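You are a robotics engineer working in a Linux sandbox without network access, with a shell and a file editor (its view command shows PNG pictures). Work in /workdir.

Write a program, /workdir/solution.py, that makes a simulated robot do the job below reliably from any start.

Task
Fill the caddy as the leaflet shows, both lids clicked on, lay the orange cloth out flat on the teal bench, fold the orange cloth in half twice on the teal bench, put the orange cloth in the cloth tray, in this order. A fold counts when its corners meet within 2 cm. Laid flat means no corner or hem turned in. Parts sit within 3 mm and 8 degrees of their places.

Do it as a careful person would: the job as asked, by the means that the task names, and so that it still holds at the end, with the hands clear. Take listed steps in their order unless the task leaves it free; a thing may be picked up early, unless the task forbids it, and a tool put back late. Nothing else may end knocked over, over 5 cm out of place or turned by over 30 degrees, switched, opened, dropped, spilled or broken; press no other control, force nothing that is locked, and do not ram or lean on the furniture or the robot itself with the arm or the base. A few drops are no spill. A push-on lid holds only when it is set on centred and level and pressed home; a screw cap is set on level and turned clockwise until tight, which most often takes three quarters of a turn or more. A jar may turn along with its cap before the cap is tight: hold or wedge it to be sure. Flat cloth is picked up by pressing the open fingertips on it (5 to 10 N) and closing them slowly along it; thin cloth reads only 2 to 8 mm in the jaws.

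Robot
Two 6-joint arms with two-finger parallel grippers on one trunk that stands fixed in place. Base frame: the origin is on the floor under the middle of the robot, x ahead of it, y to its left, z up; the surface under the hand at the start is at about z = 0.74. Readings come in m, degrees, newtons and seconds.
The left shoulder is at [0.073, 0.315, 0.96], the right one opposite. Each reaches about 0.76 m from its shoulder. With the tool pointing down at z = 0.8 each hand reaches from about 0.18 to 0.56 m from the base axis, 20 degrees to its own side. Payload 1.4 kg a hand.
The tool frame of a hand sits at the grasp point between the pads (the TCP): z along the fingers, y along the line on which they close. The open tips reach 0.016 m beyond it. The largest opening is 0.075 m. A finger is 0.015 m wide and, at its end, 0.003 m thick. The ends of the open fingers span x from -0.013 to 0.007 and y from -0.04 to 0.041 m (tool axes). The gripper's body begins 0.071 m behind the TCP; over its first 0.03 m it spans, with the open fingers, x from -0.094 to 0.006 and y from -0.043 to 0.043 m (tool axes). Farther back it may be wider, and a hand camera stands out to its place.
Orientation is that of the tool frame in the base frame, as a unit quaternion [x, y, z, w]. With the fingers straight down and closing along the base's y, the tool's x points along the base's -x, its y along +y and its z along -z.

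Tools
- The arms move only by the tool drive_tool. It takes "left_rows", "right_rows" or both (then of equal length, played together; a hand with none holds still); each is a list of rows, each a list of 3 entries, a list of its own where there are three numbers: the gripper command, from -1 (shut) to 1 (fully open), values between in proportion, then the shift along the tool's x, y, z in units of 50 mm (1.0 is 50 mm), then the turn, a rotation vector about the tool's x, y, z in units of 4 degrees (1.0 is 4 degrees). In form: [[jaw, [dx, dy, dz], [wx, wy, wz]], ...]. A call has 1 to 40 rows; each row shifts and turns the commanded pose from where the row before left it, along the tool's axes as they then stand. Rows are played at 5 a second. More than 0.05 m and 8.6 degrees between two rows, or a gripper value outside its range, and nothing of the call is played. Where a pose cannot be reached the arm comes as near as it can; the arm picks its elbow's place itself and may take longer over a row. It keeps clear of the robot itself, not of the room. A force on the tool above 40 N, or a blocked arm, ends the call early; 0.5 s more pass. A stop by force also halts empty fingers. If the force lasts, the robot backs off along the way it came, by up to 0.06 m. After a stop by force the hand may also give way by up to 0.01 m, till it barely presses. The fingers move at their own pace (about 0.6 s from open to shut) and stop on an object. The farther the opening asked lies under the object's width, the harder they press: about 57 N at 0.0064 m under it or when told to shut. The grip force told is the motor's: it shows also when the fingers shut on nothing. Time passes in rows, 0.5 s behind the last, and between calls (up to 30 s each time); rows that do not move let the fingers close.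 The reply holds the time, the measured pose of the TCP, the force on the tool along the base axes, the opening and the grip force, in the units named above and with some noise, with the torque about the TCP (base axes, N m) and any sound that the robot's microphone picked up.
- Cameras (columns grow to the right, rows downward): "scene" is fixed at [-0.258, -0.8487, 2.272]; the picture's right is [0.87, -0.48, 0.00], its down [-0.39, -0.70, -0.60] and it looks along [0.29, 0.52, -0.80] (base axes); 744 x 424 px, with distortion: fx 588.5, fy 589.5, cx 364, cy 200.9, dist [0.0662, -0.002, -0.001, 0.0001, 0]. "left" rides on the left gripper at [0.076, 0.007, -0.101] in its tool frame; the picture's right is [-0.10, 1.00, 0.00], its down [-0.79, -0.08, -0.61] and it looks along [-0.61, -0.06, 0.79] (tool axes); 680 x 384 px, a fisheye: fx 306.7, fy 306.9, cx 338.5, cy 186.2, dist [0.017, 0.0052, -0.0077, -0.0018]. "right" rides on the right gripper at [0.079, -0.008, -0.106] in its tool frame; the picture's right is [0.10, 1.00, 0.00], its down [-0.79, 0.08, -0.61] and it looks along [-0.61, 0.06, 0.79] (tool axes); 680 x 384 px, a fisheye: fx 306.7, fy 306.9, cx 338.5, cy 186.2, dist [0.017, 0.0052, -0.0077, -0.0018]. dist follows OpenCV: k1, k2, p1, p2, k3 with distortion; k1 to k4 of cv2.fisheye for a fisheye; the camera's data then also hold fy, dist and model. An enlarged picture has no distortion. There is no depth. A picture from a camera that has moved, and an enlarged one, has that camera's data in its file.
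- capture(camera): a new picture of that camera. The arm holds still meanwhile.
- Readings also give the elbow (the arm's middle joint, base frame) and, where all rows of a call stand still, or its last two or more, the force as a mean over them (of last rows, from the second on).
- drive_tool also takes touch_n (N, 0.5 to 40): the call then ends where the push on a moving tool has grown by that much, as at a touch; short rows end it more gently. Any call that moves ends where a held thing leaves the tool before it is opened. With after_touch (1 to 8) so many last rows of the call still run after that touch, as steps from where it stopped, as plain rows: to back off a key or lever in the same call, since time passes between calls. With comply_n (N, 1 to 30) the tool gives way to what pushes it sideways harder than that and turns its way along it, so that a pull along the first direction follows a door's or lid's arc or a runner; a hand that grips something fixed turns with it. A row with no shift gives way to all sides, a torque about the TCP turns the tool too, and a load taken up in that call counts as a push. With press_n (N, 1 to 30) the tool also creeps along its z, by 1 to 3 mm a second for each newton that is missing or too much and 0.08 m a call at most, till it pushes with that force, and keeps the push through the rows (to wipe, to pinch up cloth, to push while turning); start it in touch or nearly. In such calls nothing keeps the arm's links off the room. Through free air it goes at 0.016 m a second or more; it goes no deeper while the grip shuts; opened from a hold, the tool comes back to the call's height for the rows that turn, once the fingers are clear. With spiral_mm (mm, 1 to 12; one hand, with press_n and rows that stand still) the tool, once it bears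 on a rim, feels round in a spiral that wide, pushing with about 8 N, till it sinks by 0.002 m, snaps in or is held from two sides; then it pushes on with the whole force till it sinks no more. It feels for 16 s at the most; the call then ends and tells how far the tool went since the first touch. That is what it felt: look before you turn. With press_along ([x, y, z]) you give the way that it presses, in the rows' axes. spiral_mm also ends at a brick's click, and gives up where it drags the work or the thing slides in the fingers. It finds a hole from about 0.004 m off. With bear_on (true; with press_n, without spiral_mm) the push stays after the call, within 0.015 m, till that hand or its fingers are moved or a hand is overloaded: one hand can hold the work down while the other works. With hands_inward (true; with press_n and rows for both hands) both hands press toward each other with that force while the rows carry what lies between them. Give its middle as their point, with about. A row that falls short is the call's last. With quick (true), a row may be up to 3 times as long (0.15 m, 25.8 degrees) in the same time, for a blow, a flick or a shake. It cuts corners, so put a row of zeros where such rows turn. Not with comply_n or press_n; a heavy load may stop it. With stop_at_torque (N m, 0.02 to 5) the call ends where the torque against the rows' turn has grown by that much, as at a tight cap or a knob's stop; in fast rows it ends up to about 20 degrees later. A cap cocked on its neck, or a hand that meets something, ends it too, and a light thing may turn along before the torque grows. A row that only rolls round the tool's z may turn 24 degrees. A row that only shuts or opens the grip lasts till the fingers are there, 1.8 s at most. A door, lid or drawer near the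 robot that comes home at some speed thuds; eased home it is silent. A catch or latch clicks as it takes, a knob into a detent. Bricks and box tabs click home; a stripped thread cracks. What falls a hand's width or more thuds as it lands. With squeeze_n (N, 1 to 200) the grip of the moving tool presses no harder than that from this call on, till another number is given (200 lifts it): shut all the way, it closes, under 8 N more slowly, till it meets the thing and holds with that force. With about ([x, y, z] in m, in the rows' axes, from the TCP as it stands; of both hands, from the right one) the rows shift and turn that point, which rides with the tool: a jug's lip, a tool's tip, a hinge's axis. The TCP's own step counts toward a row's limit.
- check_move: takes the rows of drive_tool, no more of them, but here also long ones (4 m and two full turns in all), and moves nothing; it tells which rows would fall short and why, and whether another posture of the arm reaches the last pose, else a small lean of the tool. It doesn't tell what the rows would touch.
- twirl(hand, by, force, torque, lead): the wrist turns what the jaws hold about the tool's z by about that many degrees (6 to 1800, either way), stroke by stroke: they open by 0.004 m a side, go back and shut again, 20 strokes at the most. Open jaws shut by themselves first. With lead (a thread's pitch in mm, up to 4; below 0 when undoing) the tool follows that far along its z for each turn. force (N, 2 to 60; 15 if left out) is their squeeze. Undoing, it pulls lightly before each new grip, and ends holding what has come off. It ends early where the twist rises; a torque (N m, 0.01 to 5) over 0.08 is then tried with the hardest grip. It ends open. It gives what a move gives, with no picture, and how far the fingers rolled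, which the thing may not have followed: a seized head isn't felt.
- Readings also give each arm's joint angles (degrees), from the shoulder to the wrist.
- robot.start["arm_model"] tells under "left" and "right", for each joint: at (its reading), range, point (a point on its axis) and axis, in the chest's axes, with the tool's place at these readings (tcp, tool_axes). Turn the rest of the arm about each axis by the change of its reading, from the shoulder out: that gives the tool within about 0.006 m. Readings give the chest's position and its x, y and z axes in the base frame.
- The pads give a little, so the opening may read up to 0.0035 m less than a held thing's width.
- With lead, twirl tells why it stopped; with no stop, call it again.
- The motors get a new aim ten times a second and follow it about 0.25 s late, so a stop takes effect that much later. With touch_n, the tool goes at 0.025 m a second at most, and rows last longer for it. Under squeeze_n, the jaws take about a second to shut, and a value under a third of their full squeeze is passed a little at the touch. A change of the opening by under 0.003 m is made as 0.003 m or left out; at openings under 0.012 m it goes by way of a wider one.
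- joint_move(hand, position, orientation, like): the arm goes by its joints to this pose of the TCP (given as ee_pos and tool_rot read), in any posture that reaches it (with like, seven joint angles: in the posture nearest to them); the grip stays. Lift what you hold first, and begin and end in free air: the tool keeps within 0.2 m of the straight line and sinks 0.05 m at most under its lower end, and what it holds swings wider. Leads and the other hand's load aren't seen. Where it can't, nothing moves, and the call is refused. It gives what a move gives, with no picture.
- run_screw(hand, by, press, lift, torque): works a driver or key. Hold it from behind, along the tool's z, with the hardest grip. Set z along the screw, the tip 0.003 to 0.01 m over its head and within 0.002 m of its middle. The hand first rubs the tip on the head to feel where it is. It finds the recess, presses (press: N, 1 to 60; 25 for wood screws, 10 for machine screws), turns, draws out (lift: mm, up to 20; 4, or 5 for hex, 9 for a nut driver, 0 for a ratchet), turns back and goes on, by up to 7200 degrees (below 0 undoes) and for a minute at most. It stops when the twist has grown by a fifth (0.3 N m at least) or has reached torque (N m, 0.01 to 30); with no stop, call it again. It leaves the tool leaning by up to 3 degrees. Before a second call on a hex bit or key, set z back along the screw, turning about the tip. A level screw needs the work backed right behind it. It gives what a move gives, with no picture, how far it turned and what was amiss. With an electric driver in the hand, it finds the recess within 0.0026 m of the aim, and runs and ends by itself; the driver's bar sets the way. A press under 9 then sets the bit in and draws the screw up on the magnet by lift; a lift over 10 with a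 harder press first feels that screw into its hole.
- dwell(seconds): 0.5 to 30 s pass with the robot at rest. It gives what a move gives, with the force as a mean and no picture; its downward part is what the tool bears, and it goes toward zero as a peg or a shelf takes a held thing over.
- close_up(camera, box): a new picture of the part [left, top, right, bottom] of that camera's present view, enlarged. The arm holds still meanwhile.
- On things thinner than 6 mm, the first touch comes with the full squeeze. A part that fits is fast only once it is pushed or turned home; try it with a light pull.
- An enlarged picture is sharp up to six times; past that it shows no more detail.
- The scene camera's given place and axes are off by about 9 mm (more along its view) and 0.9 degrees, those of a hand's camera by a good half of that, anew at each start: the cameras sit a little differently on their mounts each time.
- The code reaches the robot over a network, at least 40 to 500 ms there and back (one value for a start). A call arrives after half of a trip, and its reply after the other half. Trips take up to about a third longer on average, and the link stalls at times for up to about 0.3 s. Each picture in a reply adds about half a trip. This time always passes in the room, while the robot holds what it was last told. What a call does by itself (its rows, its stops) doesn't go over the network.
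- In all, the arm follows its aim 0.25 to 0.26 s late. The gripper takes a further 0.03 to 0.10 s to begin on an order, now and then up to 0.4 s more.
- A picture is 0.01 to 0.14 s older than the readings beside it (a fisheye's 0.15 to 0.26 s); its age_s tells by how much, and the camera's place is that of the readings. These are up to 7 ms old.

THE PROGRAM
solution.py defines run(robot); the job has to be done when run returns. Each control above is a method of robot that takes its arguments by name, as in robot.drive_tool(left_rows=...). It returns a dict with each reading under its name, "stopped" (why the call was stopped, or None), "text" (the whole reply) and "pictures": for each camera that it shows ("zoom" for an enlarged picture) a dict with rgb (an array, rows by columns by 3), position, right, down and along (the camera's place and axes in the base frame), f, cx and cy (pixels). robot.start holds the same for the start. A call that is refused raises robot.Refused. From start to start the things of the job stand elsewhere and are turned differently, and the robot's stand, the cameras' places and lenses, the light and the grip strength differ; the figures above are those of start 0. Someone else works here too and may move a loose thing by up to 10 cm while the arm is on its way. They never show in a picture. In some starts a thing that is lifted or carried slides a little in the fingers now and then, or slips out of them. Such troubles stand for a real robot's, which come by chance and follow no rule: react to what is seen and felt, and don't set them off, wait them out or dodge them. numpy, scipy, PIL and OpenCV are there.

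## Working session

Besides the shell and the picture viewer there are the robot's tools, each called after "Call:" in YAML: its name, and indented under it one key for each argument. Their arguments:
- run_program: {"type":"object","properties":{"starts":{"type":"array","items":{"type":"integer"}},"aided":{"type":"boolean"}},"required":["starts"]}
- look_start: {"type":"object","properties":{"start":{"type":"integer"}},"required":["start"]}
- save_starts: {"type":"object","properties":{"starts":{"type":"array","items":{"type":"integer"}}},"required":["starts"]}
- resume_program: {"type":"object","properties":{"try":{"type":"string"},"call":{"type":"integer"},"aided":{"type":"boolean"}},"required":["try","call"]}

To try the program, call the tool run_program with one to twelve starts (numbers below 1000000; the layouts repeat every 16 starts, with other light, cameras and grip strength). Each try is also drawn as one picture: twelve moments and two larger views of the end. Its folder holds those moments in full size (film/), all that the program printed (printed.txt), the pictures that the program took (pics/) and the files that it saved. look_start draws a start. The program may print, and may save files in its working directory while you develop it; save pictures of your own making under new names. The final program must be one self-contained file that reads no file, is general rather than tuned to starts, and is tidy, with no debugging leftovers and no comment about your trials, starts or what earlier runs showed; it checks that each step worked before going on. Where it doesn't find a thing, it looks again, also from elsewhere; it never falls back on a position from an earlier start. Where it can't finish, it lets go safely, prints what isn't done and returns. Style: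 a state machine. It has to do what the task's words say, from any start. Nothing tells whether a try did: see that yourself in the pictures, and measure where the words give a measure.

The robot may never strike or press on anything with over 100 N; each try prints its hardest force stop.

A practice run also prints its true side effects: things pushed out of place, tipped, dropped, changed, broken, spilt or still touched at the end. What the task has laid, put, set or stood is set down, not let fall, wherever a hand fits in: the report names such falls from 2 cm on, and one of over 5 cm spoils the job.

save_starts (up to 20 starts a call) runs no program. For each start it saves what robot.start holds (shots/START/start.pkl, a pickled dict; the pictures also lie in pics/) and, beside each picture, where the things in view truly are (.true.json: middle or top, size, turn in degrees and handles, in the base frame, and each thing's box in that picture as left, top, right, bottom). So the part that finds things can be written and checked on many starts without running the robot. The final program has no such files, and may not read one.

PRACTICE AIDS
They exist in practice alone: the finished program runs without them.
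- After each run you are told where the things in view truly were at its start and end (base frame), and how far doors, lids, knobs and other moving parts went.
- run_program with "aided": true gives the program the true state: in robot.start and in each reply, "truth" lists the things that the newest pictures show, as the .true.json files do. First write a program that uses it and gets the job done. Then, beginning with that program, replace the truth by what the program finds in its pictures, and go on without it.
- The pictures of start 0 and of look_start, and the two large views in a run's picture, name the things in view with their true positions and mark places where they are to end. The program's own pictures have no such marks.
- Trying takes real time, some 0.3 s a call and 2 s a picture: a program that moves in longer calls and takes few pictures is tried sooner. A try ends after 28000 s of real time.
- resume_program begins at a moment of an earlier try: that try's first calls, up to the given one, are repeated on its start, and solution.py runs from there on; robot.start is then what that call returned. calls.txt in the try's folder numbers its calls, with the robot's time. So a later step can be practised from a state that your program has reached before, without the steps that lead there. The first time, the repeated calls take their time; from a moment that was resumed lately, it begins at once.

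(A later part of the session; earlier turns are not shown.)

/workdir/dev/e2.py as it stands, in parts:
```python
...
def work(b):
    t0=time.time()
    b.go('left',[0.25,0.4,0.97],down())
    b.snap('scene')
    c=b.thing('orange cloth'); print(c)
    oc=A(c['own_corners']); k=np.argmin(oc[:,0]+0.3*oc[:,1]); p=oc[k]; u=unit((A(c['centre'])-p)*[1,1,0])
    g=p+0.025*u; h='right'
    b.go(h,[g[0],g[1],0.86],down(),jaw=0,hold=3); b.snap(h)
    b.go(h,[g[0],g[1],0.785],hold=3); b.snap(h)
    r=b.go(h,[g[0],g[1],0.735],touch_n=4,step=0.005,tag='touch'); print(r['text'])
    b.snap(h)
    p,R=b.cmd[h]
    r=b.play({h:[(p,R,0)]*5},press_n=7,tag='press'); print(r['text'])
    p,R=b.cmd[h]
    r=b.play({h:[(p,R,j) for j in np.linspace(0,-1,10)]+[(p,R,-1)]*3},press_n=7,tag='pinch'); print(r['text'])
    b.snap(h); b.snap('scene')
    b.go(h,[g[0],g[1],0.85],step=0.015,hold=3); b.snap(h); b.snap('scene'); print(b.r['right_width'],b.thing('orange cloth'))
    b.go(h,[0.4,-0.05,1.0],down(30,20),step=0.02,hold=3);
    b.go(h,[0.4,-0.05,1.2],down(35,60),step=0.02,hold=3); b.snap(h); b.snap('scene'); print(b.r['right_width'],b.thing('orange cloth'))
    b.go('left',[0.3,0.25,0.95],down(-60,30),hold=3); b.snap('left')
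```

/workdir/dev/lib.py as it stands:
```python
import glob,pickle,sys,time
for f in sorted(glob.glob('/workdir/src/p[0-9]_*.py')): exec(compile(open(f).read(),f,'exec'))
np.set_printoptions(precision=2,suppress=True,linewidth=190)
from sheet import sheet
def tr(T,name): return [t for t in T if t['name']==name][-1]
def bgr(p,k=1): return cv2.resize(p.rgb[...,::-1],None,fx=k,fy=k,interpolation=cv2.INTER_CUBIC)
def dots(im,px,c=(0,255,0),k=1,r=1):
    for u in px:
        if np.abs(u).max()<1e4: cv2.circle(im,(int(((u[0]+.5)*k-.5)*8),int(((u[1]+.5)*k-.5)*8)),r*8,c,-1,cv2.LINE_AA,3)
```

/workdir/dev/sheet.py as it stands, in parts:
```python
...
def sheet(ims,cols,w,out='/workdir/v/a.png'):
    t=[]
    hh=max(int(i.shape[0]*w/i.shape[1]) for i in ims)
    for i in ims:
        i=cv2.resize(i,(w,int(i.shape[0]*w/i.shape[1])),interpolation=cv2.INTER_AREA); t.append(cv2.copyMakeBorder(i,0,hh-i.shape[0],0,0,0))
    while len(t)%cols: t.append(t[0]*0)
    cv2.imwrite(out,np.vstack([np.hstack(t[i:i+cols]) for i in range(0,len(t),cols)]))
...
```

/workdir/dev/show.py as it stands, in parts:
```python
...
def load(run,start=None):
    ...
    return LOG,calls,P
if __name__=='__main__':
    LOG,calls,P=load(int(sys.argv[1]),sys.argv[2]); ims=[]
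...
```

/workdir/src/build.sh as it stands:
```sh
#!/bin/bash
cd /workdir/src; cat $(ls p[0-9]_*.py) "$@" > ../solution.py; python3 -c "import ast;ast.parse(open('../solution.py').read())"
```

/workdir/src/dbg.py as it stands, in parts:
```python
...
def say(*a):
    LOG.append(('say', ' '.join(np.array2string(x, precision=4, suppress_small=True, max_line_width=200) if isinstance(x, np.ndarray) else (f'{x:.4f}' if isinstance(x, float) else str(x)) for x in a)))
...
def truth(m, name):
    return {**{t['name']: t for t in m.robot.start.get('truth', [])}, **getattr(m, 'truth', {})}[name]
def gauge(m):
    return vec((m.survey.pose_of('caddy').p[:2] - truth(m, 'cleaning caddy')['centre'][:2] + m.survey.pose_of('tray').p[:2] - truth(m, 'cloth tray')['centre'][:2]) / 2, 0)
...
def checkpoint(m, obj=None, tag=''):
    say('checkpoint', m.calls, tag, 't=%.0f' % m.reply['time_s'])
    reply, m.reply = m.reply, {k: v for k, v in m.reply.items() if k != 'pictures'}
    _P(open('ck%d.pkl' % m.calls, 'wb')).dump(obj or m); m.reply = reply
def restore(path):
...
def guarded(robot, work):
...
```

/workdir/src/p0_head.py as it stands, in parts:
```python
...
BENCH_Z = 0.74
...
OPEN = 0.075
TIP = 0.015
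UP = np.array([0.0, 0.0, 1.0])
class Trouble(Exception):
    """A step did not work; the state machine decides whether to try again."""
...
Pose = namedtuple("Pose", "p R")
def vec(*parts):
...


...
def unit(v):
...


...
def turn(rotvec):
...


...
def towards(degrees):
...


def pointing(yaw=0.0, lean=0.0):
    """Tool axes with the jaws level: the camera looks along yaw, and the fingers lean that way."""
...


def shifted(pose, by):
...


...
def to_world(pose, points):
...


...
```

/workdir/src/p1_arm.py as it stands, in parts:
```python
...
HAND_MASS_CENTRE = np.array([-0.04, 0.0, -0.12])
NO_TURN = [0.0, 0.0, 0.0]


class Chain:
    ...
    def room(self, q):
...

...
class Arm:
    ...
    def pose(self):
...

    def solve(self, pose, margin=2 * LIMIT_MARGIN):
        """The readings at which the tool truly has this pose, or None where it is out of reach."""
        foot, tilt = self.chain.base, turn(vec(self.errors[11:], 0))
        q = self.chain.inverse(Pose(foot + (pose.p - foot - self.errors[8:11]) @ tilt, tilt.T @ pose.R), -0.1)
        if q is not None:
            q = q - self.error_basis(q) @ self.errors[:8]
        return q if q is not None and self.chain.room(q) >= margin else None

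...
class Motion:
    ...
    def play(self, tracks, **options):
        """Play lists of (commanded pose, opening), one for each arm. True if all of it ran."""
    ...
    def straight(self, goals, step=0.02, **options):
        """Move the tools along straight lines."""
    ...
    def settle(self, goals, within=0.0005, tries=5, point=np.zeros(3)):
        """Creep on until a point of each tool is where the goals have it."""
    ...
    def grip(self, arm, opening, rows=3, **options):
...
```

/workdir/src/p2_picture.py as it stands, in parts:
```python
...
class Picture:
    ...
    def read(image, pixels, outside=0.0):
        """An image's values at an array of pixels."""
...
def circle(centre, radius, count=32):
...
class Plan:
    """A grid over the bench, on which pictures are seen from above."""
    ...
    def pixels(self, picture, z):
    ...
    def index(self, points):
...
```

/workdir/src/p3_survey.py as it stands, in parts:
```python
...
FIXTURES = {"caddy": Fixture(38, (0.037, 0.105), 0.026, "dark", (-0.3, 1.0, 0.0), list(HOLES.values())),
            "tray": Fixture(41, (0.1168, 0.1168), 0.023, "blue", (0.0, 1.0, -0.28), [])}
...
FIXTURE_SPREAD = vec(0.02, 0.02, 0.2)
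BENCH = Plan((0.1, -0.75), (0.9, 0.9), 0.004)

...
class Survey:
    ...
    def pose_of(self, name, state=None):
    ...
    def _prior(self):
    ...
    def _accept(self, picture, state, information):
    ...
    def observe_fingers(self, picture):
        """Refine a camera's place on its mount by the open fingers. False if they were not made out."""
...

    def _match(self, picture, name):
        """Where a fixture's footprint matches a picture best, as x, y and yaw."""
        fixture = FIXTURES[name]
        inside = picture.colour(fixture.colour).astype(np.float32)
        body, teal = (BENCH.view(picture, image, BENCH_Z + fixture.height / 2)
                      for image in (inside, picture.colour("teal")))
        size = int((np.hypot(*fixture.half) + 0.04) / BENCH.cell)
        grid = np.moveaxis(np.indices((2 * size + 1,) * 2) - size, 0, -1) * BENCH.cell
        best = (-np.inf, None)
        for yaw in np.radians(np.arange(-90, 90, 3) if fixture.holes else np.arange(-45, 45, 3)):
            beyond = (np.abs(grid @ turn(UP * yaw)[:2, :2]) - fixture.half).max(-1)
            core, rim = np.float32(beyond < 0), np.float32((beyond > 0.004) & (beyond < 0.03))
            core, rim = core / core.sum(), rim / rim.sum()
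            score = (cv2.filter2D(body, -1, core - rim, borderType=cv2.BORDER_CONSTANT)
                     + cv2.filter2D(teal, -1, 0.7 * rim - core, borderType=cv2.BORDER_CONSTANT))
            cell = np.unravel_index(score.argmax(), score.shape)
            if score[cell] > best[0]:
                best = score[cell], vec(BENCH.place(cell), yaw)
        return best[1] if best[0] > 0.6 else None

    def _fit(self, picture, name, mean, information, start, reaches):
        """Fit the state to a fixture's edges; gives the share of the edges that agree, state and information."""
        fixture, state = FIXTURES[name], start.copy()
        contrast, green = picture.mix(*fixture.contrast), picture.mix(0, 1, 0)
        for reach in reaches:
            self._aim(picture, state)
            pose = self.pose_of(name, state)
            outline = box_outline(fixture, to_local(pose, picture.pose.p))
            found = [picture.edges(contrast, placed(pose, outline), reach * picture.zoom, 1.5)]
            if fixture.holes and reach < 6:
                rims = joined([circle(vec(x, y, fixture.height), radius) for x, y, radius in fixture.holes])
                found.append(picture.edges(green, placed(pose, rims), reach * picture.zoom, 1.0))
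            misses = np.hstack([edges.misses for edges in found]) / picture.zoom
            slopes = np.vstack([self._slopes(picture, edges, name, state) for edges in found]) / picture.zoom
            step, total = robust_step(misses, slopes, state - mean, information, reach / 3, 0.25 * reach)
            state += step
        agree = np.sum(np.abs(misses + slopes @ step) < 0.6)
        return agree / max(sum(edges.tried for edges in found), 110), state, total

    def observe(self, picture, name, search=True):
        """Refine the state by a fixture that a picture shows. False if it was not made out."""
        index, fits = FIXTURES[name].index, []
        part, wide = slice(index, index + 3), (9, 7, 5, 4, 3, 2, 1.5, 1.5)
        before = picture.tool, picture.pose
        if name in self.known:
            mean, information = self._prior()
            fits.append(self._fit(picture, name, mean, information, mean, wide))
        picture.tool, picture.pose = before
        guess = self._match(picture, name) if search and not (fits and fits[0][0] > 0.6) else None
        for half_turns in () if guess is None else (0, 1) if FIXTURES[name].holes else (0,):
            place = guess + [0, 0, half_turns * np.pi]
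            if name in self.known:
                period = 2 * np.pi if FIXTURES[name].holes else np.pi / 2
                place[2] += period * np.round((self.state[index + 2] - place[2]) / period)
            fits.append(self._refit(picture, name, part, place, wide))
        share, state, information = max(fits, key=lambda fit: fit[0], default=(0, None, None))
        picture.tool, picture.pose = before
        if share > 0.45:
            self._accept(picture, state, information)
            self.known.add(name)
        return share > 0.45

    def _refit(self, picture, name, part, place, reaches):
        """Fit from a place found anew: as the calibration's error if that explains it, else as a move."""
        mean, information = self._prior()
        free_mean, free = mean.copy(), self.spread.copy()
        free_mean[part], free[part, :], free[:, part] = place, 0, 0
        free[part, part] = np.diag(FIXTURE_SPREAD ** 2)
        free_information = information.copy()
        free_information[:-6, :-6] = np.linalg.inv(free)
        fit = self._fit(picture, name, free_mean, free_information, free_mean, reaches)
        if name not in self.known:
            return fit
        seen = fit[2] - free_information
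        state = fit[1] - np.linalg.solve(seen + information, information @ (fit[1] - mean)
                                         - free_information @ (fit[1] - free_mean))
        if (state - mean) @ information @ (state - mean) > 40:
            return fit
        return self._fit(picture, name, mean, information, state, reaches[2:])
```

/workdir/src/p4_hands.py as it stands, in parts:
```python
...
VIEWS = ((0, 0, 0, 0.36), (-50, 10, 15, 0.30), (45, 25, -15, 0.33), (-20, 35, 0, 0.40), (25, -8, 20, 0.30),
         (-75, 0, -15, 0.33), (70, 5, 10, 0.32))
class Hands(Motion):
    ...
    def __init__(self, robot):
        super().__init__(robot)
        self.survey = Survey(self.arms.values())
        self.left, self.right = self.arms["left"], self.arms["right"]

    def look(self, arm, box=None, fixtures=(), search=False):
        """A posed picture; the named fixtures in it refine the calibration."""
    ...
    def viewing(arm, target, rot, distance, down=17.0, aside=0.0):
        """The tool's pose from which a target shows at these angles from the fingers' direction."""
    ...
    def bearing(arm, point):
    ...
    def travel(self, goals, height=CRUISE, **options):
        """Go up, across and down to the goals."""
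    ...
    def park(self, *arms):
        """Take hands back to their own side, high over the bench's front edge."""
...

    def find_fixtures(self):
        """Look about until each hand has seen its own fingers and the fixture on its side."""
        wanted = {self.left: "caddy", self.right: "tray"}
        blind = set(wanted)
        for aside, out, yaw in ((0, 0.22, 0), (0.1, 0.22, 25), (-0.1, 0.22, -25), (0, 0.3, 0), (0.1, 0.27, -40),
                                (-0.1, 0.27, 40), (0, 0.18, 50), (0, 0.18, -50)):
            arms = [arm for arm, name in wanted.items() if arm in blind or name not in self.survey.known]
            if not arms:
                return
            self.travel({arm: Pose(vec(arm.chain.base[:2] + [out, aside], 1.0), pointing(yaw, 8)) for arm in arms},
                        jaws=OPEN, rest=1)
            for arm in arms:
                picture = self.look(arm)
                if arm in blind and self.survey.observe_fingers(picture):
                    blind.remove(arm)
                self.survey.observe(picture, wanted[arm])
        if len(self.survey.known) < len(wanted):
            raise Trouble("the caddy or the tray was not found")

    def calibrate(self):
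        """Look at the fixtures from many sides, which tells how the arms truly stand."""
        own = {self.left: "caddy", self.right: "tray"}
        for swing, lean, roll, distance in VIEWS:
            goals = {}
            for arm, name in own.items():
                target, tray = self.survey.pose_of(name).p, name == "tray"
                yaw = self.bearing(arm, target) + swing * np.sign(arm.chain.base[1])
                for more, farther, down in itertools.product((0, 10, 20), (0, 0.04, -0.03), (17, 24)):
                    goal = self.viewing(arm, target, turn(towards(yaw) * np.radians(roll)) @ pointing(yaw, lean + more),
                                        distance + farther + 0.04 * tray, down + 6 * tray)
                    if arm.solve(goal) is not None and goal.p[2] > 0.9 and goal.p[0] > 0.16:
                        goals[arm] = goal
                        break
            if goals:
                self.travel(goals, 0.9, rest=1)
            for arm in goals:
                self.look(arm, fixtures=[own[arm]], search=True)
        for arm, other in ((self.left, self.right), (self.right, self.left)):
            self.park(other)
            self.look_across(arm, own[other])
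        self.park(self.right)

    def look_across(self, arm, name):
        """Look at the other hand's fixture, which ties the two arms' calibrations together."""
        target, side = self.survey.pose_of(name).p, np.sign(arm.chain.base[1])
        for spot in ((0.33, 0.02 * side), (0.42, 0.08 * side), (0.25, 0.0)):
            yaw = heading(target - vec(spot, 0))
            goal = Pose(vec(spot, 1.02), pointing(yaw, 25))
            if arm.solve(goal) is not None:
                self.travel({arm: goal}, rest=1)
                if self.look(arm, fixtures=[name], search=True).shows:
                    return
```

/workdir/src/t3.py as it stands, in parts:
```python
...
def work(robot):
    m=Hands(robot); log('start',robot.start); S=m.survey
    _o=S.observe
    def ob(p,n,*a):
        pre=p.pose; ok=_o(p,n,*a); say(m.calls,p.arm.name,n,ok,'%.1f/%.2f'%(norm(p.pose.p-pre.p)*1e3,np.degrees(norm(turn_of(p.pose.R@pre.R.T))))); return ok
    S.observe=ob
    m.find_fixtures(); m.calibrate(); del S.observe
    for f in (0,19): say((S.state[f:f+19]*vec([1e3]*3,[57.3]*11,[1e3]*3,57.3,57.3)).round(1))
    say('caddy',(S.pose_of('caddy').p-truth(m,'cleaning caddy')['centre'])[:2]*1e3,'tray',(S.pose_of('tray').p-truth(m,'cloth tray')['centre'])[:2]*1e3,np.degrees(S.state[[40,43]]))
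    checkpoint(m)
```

View /workdir/v/a.png

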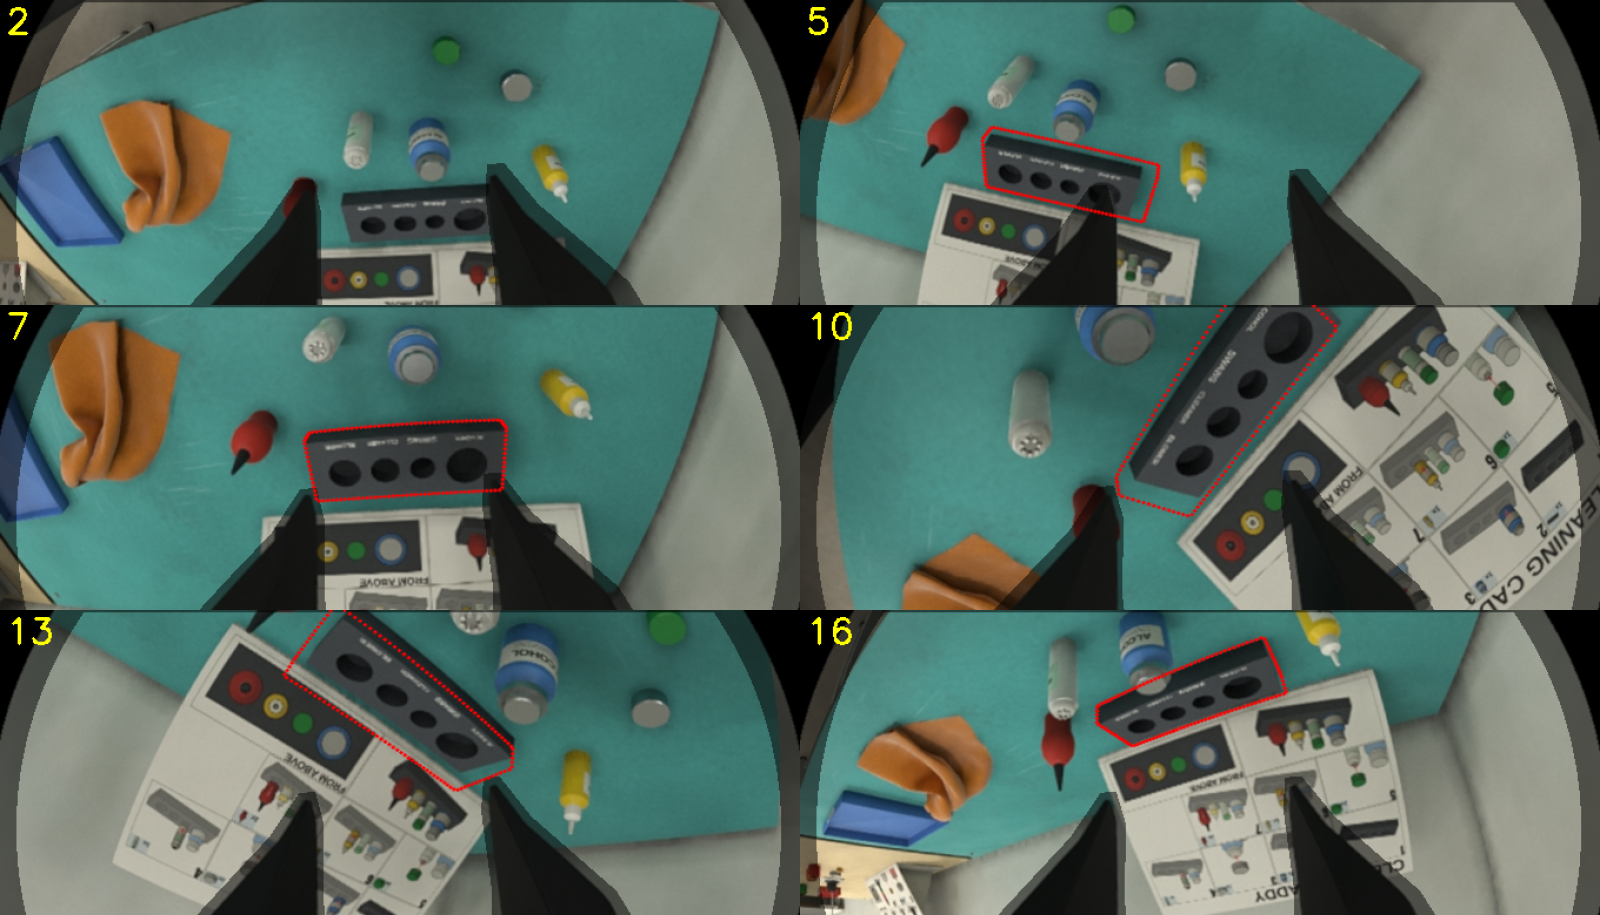

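```bash
cd /workdir/src; python3 - <<'E'
s=open('p3_survey.py').read()
a=s.index('    def observe(self'); 
s=s[:a]+'''    def observe(self, picture, name, search=True):
        """Refine the state by a fixture that a picture shows. False if it was not made out."""
        before, fits = (picture.tool, picture.pose), []
        if name in self.known:
            mean, information = self._prior()
            fits.append(self._fit(picture, name, mean, information, mean, REACHES))
            picture.tool, picture.pose = before
        place = self.match(picture, name) if search and not (fits and fits[0][0] > 0.8) else None
        if place is not None:
            period = 2 * np.pi if FIXTURES[name].holes else np.pi / 2
            for yaw in np.arange(place[2], place[2] + period - 0.1, np.pi):
                yaw += period * np.round((self.state[FIXTURES[name].index + 2] - yaw) / period)
                fits.append(self._refit(picture, name, vec(place[:2], yaw)))
            picture.tool, picture.pose = before
        share, state, information = max(fits, key=lambda fit: fit[0], default=(0, None, None))
        if share < (0.65 if name in self.known else 0.8):
            return False
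        self._accept(picture, state, information)
        self.known.add(name)
        return True

    def _refit(self, picture, name, place):
        """Fit from a place found anew: as the calibration's error if that explains it, else as a move."""
        part = slice(FIXTURES[name].index, FIXTURES[name].index + 3)
        mean, information = self._prior()
        free_mean, free = mean.copy(), self.spread.copy()
        free_mean[part], free[part, :], free[:, part] = place, 0, 0
        free[part, part] = np.diag(FIXTURE_SPREAD ** 2)
        free_information = information.copy()
        free_information[:-6, :-6] = np.linalg.inv(free)
        _, state, total = moved = self._fit(picture, name, free_mean, free_information, free_mean, REACHES)
        if name not in self.known:
            return moved
        state = state - np.linalg.solve(total - free_information + information,
                                        information @ (state - mean) - free_information @ (state - free_mean))
        if (state - mean) @ information @ (state - mean) > SURPRISE:
            return moved
        return self._fit(picture, name, mean, information, state, REACHES[2:])
'''
s=s.replace("def _match(self","def match(self").replace("BENCH = Plan","REACHES = (9, 7, 5, 4, 3, 2, 1.5, 1.5)\nSURPRISE = 50\nBENCH = Plan")
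s=s.replace("agree = np.sum(np.abs(misses + slopes @ step) < 0.6)\n","agree = np.sum(np.abs(misses + slopes @ step) < 0.6)\n        if (state - mean) @ information @ (state - mean) > SURPRISE:\n            agree = 0\n")
open('p3_survey.py','w').write(s)
s=open('p4_hands.py').read()
a=s.index('    def find_fixtures'); b=s.index('    def look_across')
s=s[:a]+'''    def find_fixtures(self):
        """Look about until each hand has seen its own fingers and, roughly, the fixture on its side."""
        blind, places = set(self.own), {}
        for aside, out, yaw in ((0, 0.22, 0), (0.1, 0.22, 25), (-0.1, 0.22, -25), (0, 0.3, 0), (0.1, 0.27, -40),
                                (-0.1, 0.27, 40), (0, 0.18, 50), (0, 0.18, -50)):
            arms = [arm for arm in self.own if arm in blind or arm not in places]
            if not arms:
                break
            self.travel({arm: Pose(vec(arm.chain.base[:2] + [out, aside], 1.0), pointing(yaw, 8)) for arm in arms},
                        jaws=OPEN, rest=1)
            for arm in arms:
                picture = self.look(arm)
                if arm in blind and self.survey.observe_fingers(picture):
                    blind.remove(arm)
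                place = self.survey.match(picture, self.own[arm])
                if place is not None:
                    places[arm] = vec(place[:2], BENCH_Z)
        if len(places) < len(self.own):
            raise Trouble("the caddy or the tray was not found")
        return places

    def fixture_view(self, arm, target, swing, lean, roll, distance):
        tray, yaw = self.own[arm] == "tray", self.bearing(arm, target) + swing * np.sign(arm.chain.base[1])
        for more, farther, down in itertools.product((0, 10, 20), (0, 0.04, -0.03), (19, 25)):
            rot = turn(towards(yaw) * np.radians(roll)) @ pointing(yaw, lean + more)
            goal = self.viewing(arm, target, rot, distance + farther + 0.04 * tray, down + 6 * tray)
            if arm.solve(goal) is not None and goal.p[2] > 0.9 and goal.p[0] > 0.16:
                return goal
        return None

    def calibrate(self):
        """Look at the fixtures from many sides, which tells how the arms truly stand."""
        places, seen = self.find_fixtures(), dict.fromkeys(self.own, 0)
        for view in VIEWS * 2:
            goals = {arm: self.fixture_view(arm, places[arm], *view) for arm in self.own if seen[arm] < 6}
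            goals = {arm: goal for arm, goal in goals.items() if goal is not None}
            if goals:
                self.travel(goals, 0.9, rest=1)
            for arm in goals:
                if self.look(arm, fixtures=[self.own[arm]], search=True).shows:
                    places[arm] = self.survey.pose_of(self.own[arm]).p
                    seen[arm] += 1
        if min(seen.values()) < 3:
            raise Trouble("the caddy or the tray was not seen clearly")
        for arm, other in ((self.left, self.right), (self.right, self.left)):
            self.park(other)
            self.look_across(arm, self.own[other])
        self.park(self.right)

'''+s[b:]
s=s.replace('''self.arms["left"], self.arms["right"]
''','''self.arms["left"], self.arms["right"]
        self.own = {self.left: "caddy", self.right: "tray"}
''')
open('p4_hands.py','w').write(s)
s=open('t3.py').read()
s=s.replace("m.find_fixtures(); ","")+'''    g=gauge(m); X,Y=truth(m,'teal bench')['top'][:2]
    for arm,pts in ((m.right,[(X-.22,Y-.24,0,0),(X+.08,Y-.22,0,25),(X+.08,Y-.22,70,25),(X+.1,Y-.0,20,40)]),(m.left,[(X+.1,Y,-30,35),(X-.24,Y-.03,-40,0)])):
        for x,y,yaw,lean in pts:
            goal=Pose(vec(x,y,.775)+g,pointing(yaw,lean))
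            if arm.solve(goal) is None: continue
            m.travel({arm:goal},jaws=0.0); m.straight({arm:shifted(goal,-UP*.04)},0.003,touch_n=3)
            z=to_world(arm.pose,[[.006,0,TIP],[-.007,0,TIP]])[:,2].min()
            say('touch',arm.name,x,y,yaw,lean,(z-BENCH_Z)*1e3,arm.force,m.reply['stopped'])
        m.park(arm)
'''
open('t3.py','w').write(s)
E
./build.sh dbg.py t3.py
```

```text
(no output)
```

Call:
run_program:
  starts: [4,2]
  aided: true

```text
start 4: the program ran to its end; ended at 25 s after 13 calls; force stops 0; side effects: none; picture: runs/010_start4/film.png
truly, at the start (base frame, m): blue pump dispenser middle [0.353, 0.221, 0.777], turned -99.0 degrees; white swab tube middle [0.337, 0.405, 0.779], turned -62.0 degrees; yellow cleaner dropper middle [0.336, 0.497, 0.785], turned -129.0 degrees; red dust blower middle [0.235, 0.38, 0.79], turned -4.0 degrees; steel dispenser lid middle [0.251, 0.295, 0.747], turned -146.0 degrees; green tube lid middle [0.488, 0.452, 0.747], turned 153.0 degrees; orange cloth middle [0.409, -0.073, 0.757], its own corners [[0.433, -0.067, 0.741], [0.447, -0.13, 0.74], [0.293, -0.056, 0.741], [0.367, 0.072, 0.742]], 31% lying open; teal bench top [0.49, 0.05, 0.74], turned -90.0 degrees; cloth tray top [0.385, -0.35, 0.744], turned -90.0 degrees; cleaning caddy middle [0.485, 0.31, 0.753], turned -90.0 degrees; cloth tray middle [0.385, -0.35, 0.752], turned -90.0 degrees; leaflet middle [0.649, 0.372, 0.873], turned -93.0 degrees
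truly, at the end (base frame, m): blue pump dispenser middle [0.353, 0.221, 0.777], turned -99.0 degrees; white swab tube middle [0.337, 0.405, 0.779], turned -62.0 degrees; yellow cleaner dropper middle [0.336, 0.497, 0.785], turned -129.0 degrees; red dust blower middle [0.235, 0.38, 0.79], turned -4.0 degrees; steel dispenser lid middle [0.251, 0.295, 0.747], turned -146.0 degrees; green tube lid middle [0.488, 0.452, 0.747], turned 153.0 degrees; orange cloth middle [0.409, -0.073, 0.757], its own corners [[0.433, -0.067, 0.741], [0.447, -0.13, 0.74], [0.293, -0.056, 0.741], [0.367, 0.072, 0.742]], 31% lying open; teal bench top [0.49, 0.05, 0.74], turned -90.0 degrees; cloth tray top [0.385, -0.35, 0.744], turned -90.0 degrees; cleaning caddy middle [0.485, 0.31, 0.753], turned -90.0 degrees; cloth tray middle [0.385, -0.35, 0.752], turned -90.0 degrees; leaflet middle [0.649, 0.372, 0.873], turned -93.0 degrees
Traceback (most recent call last):
  File "solution.py", line 946, in guarded
    try: work(robot)
         ~~~~^^^^^^^
  File "solution.py", line 956, in work
    m.calibrate(); del S.observe
    ~~~~~~~~~~~^^
  File "solution.py", line 880, in calibrate
    self.travel(goals, 0.9, rest=1)
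    ~~~~~~~~~~~^^^^^^^^^^^^^^^^^^^^
  File "solution.py", line 833, in travel
    raise Trouble(f"a move was stopped: {self.reply['stopped']}")
<run_path>.Trouble: a move was stopped: None

start 2: the program ran to its end; ended at 96 s after 44 calls; force stops 0; side effects: none; picture: runs/010_start2/film.png
truly, at the start (base frame, m): blue pump dispenser middle [0.413, 0.322, 0.777], turned -68.0 degrees; white swab tube middle [0.389, 0.248, 0.779], turned -22.0 degrees; yellow cleaner dropper middle [0.452, 0.469, 0.785], turned -152.0 degrees; red dust blower middle [0.48, 0.157, 0.79], turned -32.0 degrees; steel dispenser lid middle [0.352, 0.42, 0.747], turned -159.0 degrees; green tube lid middle [0.309, 0.345, 0.747], turned 142.0 degrees; orange cloth middle [0.433, -0.058, 0.758], its own corners [[0.456, -0.034, 0.741], [0.484, -0.102, 0.741], [0.317, -0.062, 0.741], [0.383, 0.083, 0.742]], 31% lying open; teal bench top [0.54, 0.05, 0.74], turned -90.0 degrees; cloth tray top [0.435, -0.35, 0.744], turned -90.0 degrees; cleaning caddy middle [0.535, 0.31, 0.753], turned -90.0 degrees; cloth tray middle [0.435, -0.35, 0.752], turned -90.0 degrees; leaflet middle [0.71, 0.327, 0.873], turned -91.0 degrees
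truly, at the end (base frame, m): blue pump dispenser middle [0.413, 0.322, 0.777], turned -68.0 degrees; white swab tube middle [0.389, 0.248, 0.779], turned -22.0 degrees; yellow cleaner dropper middle [0.452, 0.469, 0.785], turned -152.0 degrees; red dust blower middle [0.48, 0.157, 0.79], turned -32.0 degrees; steel dispenser lid middle [0.352, 0.42, 0.747], turned -159.0 degrees; green tube lid middle [0.309, 0.345, 0.747], turned 142.0 degrees; orange cloth middle [0.433, -0.058, 0.758], its own corners [[0.456, -0.034, 0.741], [0.484, -0.102, 0.741], [0.317, -0.062, 0.741], [0.383, 0.083, 0.742]], 31% lying open; teal bench top [0.54, 0.05, 0.74], turned -90.0 degrees; cloth tray top [0.435, -0.35, 0.744], turned -90.0 degrees; cleaning caddy middle [0.535, 0.31, 0.753], turned -90.0 degrees; leaflet middle [0.71, 0.327, 0.873], turned -91.0 degrees; cloth tray middle [0.435, -0.35, 0.752], turned -90.0 degrees
Traceback (most recent call last):
  File "solution.py", line 946, in guarded
    try: work(robot)
         ~~~~^^^^^^^
  File "solution.py", line 965, in work
    m.travel({arm:goal},jaws=0.0); m.straight({arm:shifted(goal,-UP*.04)},0.003,touch_n=3)
                                   ~~~~~~~~~~^^^^^^^^^^^^^^^^^^^^^^^^^^^^^^^^^^^^^^^^^^^^^
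  File "solution.py", line 355, in straight
    return self.follow({arm: [arm.joints_for(between(starts[arm], goal, part)) for part in parts]
                              ~~~~~~~~~~~~~~^^^^^^^^^^^^^^^^^^^^^^^^^^^^^^^^^^
  File "solution.py", line 238, in joints_for
    raise Trouble(f"the {self.name} hand cannot reach {np.round(pose.p, 3)}")
<run_path>.Trouble: the left hand cannot reach [0.635 0.041 0.782]
```

```bash
cd /workdir; for s in 4 2; do echo "== $s"; grep -v '^[0-9]* \(left\|right\)' runs/010_start$s/say.txt | cut -c1-200; grep '^[0-9]* \(left\|right\)' runs/010_start$s/say.txt | awk '{printf "%s%s%s:%s ", substr($2,1,1),substr($3,1,1),substr($4,1,1),$5}'; echo; done
```

```text
== 4
Traceback (most recent call last):
  File "solution.py", line 946, in guarded
    try: work(robot)
         ~~~~^^^^^^^
  File "solution.py", line 956, in work
    m.calibrate(); del S.observe
    ~~~~~~~~~~~^^
  File "solution.py", line 880, in calibrate
    self.travel(goals, 0.9, rest=1)
    ~~~~~~~~~~~^^^^^^^^^^^^^^^^^^^^
  File "solution.py", line 833, in travel
    raise Trouble(f"a move was stopped: {self.reply['stopped']}")
<run_path>.Trouble: a move was stopped: None

lcT:1.3/1.24 rtT:4.7/3.25 lcT:3.6/0.68 rtT:2.5/1.98 lcT:3.3/1.71 rtT:1.3/1.75 
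== 2
[ 3.6  0.5 -4.   0.2 -0.1  0.  -0.2  0.3  0.4  0.4 -0.9  0.6  2.7 -0.   0.1  1.  -0.1  0.2 -0.8]
[ 4.9  7.1 -3.6 -0.1 -0.2 -0.1 -0.2  0.6 -0.6  1.6  0.8 -0.8  5.1 -0.1  2.2 -0.7  0.9  0.1 -0.4]
caddy [-6.2829 -1.9684] tray [-9.8791 -3.2774] [-0.2237 -0.1299]
checkpoint 33  t=66
touch right 0.3200 -0.1900 0 0 0.9086 [0.2 0.4 1. ] stopped in row 9 (right hand): the force on the tool changed by as much as was asked; the commanded pose now lies on the row's line, as far along as
touch right 0.6200 -0.1700 0 25 13.9955 [-0.9 -0.9  0. ] stopped in row 5 (right hand): the force on the tool changed by as much as was asked; the commanded pose now lies on the row's line, as far alo
Traceback (most recent call last):
  File "solution.py", line 946, in guarded
    try: work(robot)
         ~~~~^^^^^^^
  File "solution.py", line 965, in work
    m.travel({arm:goal},jaws=0.0); m.straight({arm:shifted(goal,-UP*.04)},0.003,touch_n=3)
                                   ~~~~~~~~~~^^^^^^^^^^^^^^^^^^^^^^^^^^^^^^^^^^^^^^^^^^^^^
  File "solution.py", line 355, in straight
    return self.follow({arm: [arm.joints_for(between(starts[arm], goal, part)) for part in parts]
                              ~~~~~~~~~~~~~~^^^^^^^^^^^^^^^^^^^^^^^^^^^^^^^^^^
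  File "solution.py", line 238, in joints_for
    raise Trouble(f"the {self.name} hand cannot reach {np.round(pose.p, 3)}")
<run_path>.Trouble: the left hand cannot reach [0.635 0.041 0.782]

lcT:1.8/0.49 rtT:6.5/1.99 lcT:5.8/1.68 rtT:5.8/0.89 lcT:0.6/1.09 rtT:4.9/0.95 lcT:1.3/0.36 rtT:6.1/0.40 rtT:1.0/0.35 rtT:1.4/0.70 lcT:1.1/0.41 lcT:0.4/0.40 ltT:1.6/1.03 rcT:0.8/0.44 
```

```bash
cd /workdir/dev; python3 - <<'E'
from show import *
LOG,calls,P=load(10,4); e=calls[13]; print(e[4]['text'][:900]); print(len(e[3]['left_rows']))
LOG,calls,P=load(10,2)
for n in range(34,45):
    e=calls[n]; r=e[4]; print(n,{k:(len(v) if isinstance(v,list) else v) for k,v in e[3].items()},r['time_s'],r['right_ee_pos'],r['right_force'],r['right_joint angles'],(r['stopped'] or '')[:30])
print(calls[40][4]['text'][:1500])
E
```

```text
time_s: 24.7
left_ee_pos: [0.2988, 0.3668, 0.9393]
left_tool_rot: [0.132, 0.942, -0.048, 0.304]
left_force: [2.1, 0.5, 1.2]
left_torque: [0.06, 0.0, 0.03]
left_width: 0.0751
left_finger_force: 0.1
left_joint angles: [-25.4, -23.5, 0.0, 135.6, 39.7, 66.8, -35.4]
left_elbow: [-0.0171, 0.263, 1.202]
right_ee_pos: [0.1685, -0.3792, 0.9117]
right_tool_rot: [-0.057, 0.953, 0.059, 0.293]
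right_force: [2.6, 0.0, 3.4]
right_torque: [0.08, 0.18, -0.1]
right_width: 0.0751
right_finger_force: 0.0
right_joint angles: [-62.2, -40.0, 0.0, 147.5, 63.7, 56.2, -66.3]
right_elbow: [-0.01, -0.1668, 1.1619]
right hand out of reach, approached as far as the arm can: row 22 (row 22: the arm would meet the robot's body; short by 0.003 m and 3.0 degrees)
left joints allow a turn about the tool's z of: [80.0, -170.0]
right joints allow a turn about the tool's z of: [30.0, 0.0]
chest position: [0.0, 0.0, 0.96]
che
24
34 {'right_rows': 8} 68.0 [0.319, -0.1831, 0.9528] [0.3, -0.1, 0.7] [20.4, 9.5, 0.0, 100.3, 67.8, 88.7, 20.8] 
35 {'right_rows': 10} 70.8 [0.3129, -0.1853, 0.7728] [-0.1, 0.4, 1.7] [20.7, 26.2, 0.0, 124.0, 28.0, 89.4, 21.4] 
36 {'right_rows': 15, 'touch_n': 3} 73.3 [0.3097, -0.1876, 0.7556] [0.2, 0.4, 1.0] [20.5, 29.3, 0.0, 124.7, 25.2, 89.3, 21.1] stopped in row 9 (right hand):
37 {'right_rows': 10} 76.0 [0.3127, -0.1866, 0.9507] [0.9, -0.3, -2.6] [20.4, 8.9, 0.0, 101.5, 68.2, 89.3, 21.0] 
38 {'right_rows': 10} 78.6 [0.6188, -0.1657, 0.9654] [-7.0, -1.6, -2.9] [14.1, 49.8, 0.0, 41.4, 52.8, 95.7, 13.6] 
39 {'right_rows': 10} 81.3 [0.6217, -0.1661, 0.789] [-7.3, -1.8, 0.9] [14.0, 64.2, 0.0, 51.6, 36.7, 95.5, 13.4] 
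40 {'right_rows': 18, 'touch_n': 3} 83.4 [0.6176, -0.1669, 0.778] [-0.9, -0.9, 0.0] [14.0, 65.0, 0.0, 52.3, 36.2, 95.6, 13.4] stopped in row 5 (right hand):
41 {'right_rows': 10} 86.2 [0.6157, -0.1613, 0.9788] [0.6, 0.0, -1.2] [15.2, 49.9, 0.0, 38.3, 55.5, 97.7, 13.8] 
42 {'right_rows': 13} 89.4 [0.2763, -0.3855, 1.0109] [2.8, -1.0, 1.0] [-23.3, -2.7, 0.0, 99.7, 78.7, 88.7, 4.3] 
43 {'left_rows': 15} 93.0 [0.2752, -0.385, 1.0101] [2.5, 0.1, 1.4] [-23.4, -2.8, 0.0, 99.9, 78.8, 88.5, 4.1] 
44 {'left_rows': 10} 95.9 [0.275, -0.385, 1.01] [2.2, -0.7, 0.7] [-23.4, -2.8, 0.0, 99.9, 78.8, 88.5, 4.1] 
time_s: 83.4
left_ee_pos: [0.2794, 0.4036, 1.005]
left_tool_rot: [-0.211, 0.977, 0.012, 0.009]
left_force: [0.7, 1.0, 0.2]
left_torque: [0.0, -0.01, -0.03]
left_width: 0.075
left_finger_force: 0.0
left_joint angles: [-24.5, 2.1, 0.0, 96.6, 79.9, 91.1, -0.2]
left_elbow: [0.087, 0.312, 1.2239]
right_ee_pos: [0.6176, -0.1669, 0.778]
right_tool_rot: [0.006, 0.972, 0.008, 0.233]
right_force: [-0.9, -0.9, 0.0]
right_torque: [0.0, -0.03, -0.03]
right_width: 0.0
right_finger_force: 42.3
right_joint angles: [14.0, 65.0, 0.0, 52.3, 36.2, 95.6, 13.4]
right_elbow: [0.3119, -0.237, 1.072]
right joints allow a turn about the tool's z of: [100.0, -130.0]
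chest position: [-0.0001, 0.0, 0.96]
chest axes: [[1.0, 0.0, 0.0], [0.0, 1.0, 0.0], [0.0, 0.0, 1.0]]
stopped in row 5 (right hand): the force on the tool changed by as much as was asked; the commanded pose now lies on the row's line, as far along as the tool got
```

```bash
cd /workdir/src; python3 - <<'E'
s=open('p1_arm.py').read()
s=s.replace("        return q if q is not None and self.chain.room(q) >= margin else None","        clear = q is not None and q[1] > BACKMOST_SHOULDER - 0.2 + 2 * margin\n        return q if clear and self.chain.room(q) >= margin else None")
s=s.replace("NO_TURN = [0.0, 0.0, 0.0]\n","BACKMOST_SHOULDER = np.radians(-20)\n")
open('p1_arm.py','w').write(s)
E
cat > x0.py <<'E'
def run(robot): guarded(robot, work)
def corners(m): return np.array(truth(m,'orange cloth')['own_corners'])+gauge(m)
def tell(m,tag):
    t=truth(m,'orange cloth'); say(tag,m.calls,'open',t['lies_open'],'top',t['top_z'],str((corners(m)*1e3).round().astype(int).tolist()))
def tipped(p,yaw,lean):
    R=pointing(yaw,lean); return Pose(p-R@vec(.006*min(lean/10,1),0,TIP),R)
def reach(arm,p,yaw,least=0):
    for lean in range(least,90,5):
        if arm.solve(tipped(p,yaw,lean)) is not None and arm.solve(tipped(p+towards(yaw)*.02,yaw,lean)) is not None: return tipped(p,yaw,lean)
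    raise Trouble(f'no reach {p} {yaw}')
def pinch(m,pts,opening=.03,force=6,rows=8):
    goals={a:reach(a,vec(p[:2],BENCH_Z+.004),yaw) for a,(p,yaw) in pts.items()}
    m.travel({a:shifted(g,UP*.04) for a,g in goals.items()},height=.86,jaws=opening)
    m.straight(goals,.008,rest=1); m.settle(goals,.0015,2)
    for a,g in goals.items():
        down=list(-g.R[2])
        m.play({a:[(a.told,opening)]*5+[(a.told,opening*(1-(k+1)/rows)) for k in range(rows)]+[(a.told,0)]*2},press_n=force,press_along=down)
        say('pinch',a.name,m.calls,'w',a.width,'miss',(a.pose.p-g.p)*1e3,a.force,m.reply['text'].split('chest axes')[-1][55:300])
    return goals
def overview(m,arm,target,yaw=None):
    yaw=m.bearing(arm,target) if yaw is None else yaw
    for lean in (0,5,10,15,20,25):
        g=m.viewing(arm,target,pointing(yaw,lean),.42,down=20)
        if arm.solve(g) is not None: break
    m.travel({arm:g},rest=1,jaws=OPEN); return m.look(arm)
def path(m,ways,step=.015,**o):
    for k in range(len(next(iter(ways.values())))):
        assert m.straight({a:w[k] for a,w in ways.items()},step,**o), m.reply['text'][-600:]
E
cat > x1.py <<'E'
def work(robot):
    m=restore('/workdir/runs/010_start2/ck33.pkl'); L,R=m.left,m.right
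    m.park(L); overview(m,R,vec(.43,-.05,.74)); tell(m,'start'); c=corners(m); m.park(R)
    mid=np.array(truth(m,'orange cloth')['centre'])
    A=c[3]+unit(vec((mid-c[3])[:2],0))*.02
    pinch(m,{R:(A,70)})
    path(m,{R:[reach(R,vec(A[:2],.9),70),reach(R,vec(.45,-.05,1.2),35)]},.02)
    m.travel({L:Pose(vec(.3,.25,1.0),pointing(-65,45))},rest=2); m.look(L); tell(m,'hang'); checkpoint(m)
    m.park(L)
    path(m,{R:[reach(R,vec(.62,-.05,1.17),25),reach(R,vec(.3,-.05,.79),35),reach(R,vec(.26,-.05,.75),35)]})
    m.grip(R,.03); m.straight({R:shifted(R.pose,UP*.1)}); m.park(R)
    overview(m,L,vec(.45,-.05,.74)); tell(m,'laid'); m.park(L); overview(m,R,vec(.45,-.05,.74),70); checkpoint(m)
E
./build.sh dbg.py x0.py x1.py
cat > ../dev/top.py <<'E'
from show import *
def top(p,cell=.001,lo=(.17,-.36),hi=(.75,.3)):
    pl=Plan(lo,hi,cell); im=np.uint8(p.read(p.rgb*(.5+.5*p.clear[...,None]),pl.pixels(p,.742)))[...,::-1].copy()
    if 'orange cloth' in p.truth:
        g=p.state[38:40]-G0
        for i,c in enumerate(p.truth['orange cloth']['own_corners']):
            u=pl.index(np.array(c[:2])+g); cv2.circle(im,(int(u[1]),int(u[0])),4,[(255,0,0),(0,255,0),(0,0,255),(255,255,255)][i],1)
    return im[::-1,::-1].copy()
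if __name__=='__main__':
    LOG,calls,P=load(int(sys.argv[1])); ims=[]; G0=None
    for e in LOG:
        if e[0]=='say': print(e[1][:330])
    for d in [p.truth for p in P.values()]:
        if 'cleaning caddy' in d: G0=np.array(d['cleaning caddy']['centre'][:2])
    for n,p in P.items():
        im=top(p) if p.pose.R[2,2]<-.45 else bgr(p)
        cv2.putText(im,str(n),(5,28),0,1,(0,255,255),2); ims.append(im)
    sheet(ims,int(sys.argv[2]) if len(sys.argv)>2 else 3,int(sys.argv[3]) if len(sys.argv)>3 else 560)
E
```

```text
(no output)
```

Call:
resume_program:
  try: "010_start2"
  call: 33
  aided: true

```text
start 2: the program ran to its end; ended at 98 s after 14 calls; force stops 0; side effects: none; picture: runs/011_start2/film.png
truly, at the start (base frame, m): blue pump dispenser middle [0.413, 0.322, 0.777], turned -68.0 degrees; white swab tube middle [0.389, 0.248, 0.779], turned -22.0 degrees; yellow cleaner dropper middle [0.452, 0.469, 0.785], turned -152.0 degrees; red dust blower middle [0.48, 0.157, 0.79], turned -32.0 degrees; steel dispenser lid middle [0.352, 0.42, 0.747], turned -159.0 degrees; green tube lid middle [0.309, 0.345, 0.747], turned 142.0 degrees; orange cloth middle [0.433, -0.058, 0.758], its own corners [[0.456, -0.034, 0.741], [0.484, -0.102, 0.741], [0.317, -0.062, 0.741], [0.383, 0.083, 0.742]], 31% lying open; teal bench top [0.54, 0.05, 0.74], turned -90.0 degrees; cloth tray top [0.435, -0.35, 0.744], turned -90.0 degrees; cleaning caddy middle [0.535, 0.31, 0.753], turned -90.0 degrees; cloth tray middle [0.435, -0.35, 0.752], turned -90.0 degrees; leaflet middle [0.71, 0.327, 0.873], turned -91.0 degrees
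truly, at the end (base frame, m): blue pump dispenser middle [0.413, 0.322, 0.777], turned -68.0 degrees; white swab tube middle [0.389, 0.248, 0.779], turned -22.0 degrees; yellow cleaner dropper middle [0.452, 0.469, 0.785], turned -152.0 degrees; red dust blower middle [0.48, 0.157, 0.79], turned -32.0 degrees; steel dispenser lid middle [0.352, 0.42, 0.747], turned -159.0 degrees; green tube lid middle [0.309, 0.345, 0.747], turned 142.0 degrees; orange cloth middle [0.433, -0.057, 0.758], its own corners [[0.456, -0.034, 0.741], [0.484, -0.102, 0.741], [0.317, -0.062, 0.741], [0.383, 0.088, 0.742]], 32% lying open; teal bench top [0.54, 0.05, 0.74], turned -90.0 degrees; cloth tray top [0.435, -0.35, 0.744], turned -90.0 degrees; cleaning caddy middle [0.535, 0.31, 0.753], turned -90.0 degrees; leaflet middle [0.71, 0.327, 0.873], turned -91.0 degrees
 ~~~~^^^^^^^^^^
  File "solution.py", line 953, in tell
    t=truth(m,'orange cloth'); say(tag,m.calls,'open',t['lies_open'],'top',t['top_z'],str((corners(m)*1e3).round().astype(int).tolist()))
                                                                                           ~~~~~~~^^^
  File "solution.py", line 951, in corners
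    def corners(m): return np.array(truth(m,'orange cloth')['own_corners'])+gauge(m)
                                                                            ~~~~~^^^
  File "solution.py", line 931, in gauge
    return vec((m.survey.pose_of('caddy').p[:2] - truth(m, 'cleaning caddy')['centre'][:2] + m.survey.pose_of('tray').p[:2] - truth(m, 'cloth tray')['centre'][:2]) / 2, 0)
                                                                                                                              ~~~~~~~~~~~~~~~~~~~~~~^^^^^^^^^^
KeyError: 'centre'
```

```bash
cd /workdir/dev; python3 top.py 11 2 800
```

```text
start 36 open 0.3100 top 0.8050 [[448, -37, 741], [476, -105, 741], [309, -65, 741], [375, 80, 742]]
pinch right 43 w 0.0065 miss [-0.6408  0.92   -2.1851] [-1.62 -1.47  4.86] 1.0]]
stopped in row 11 (right hand): the held thing left the tool; the commanded pose is now the measured one
Traceback (most recent call last):
  File "solution.py", line 947, in guarded
    try: work(robot)
         ~~~~^^^^^^^
  File "solution.py", line 985, in work
    m.travel({L:Pose(vec(.3,.25,1.0),pointing(-65,45))},rest=2); m.look(L); tell(m,'hang'); checkpoint(m)
                                                                
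```

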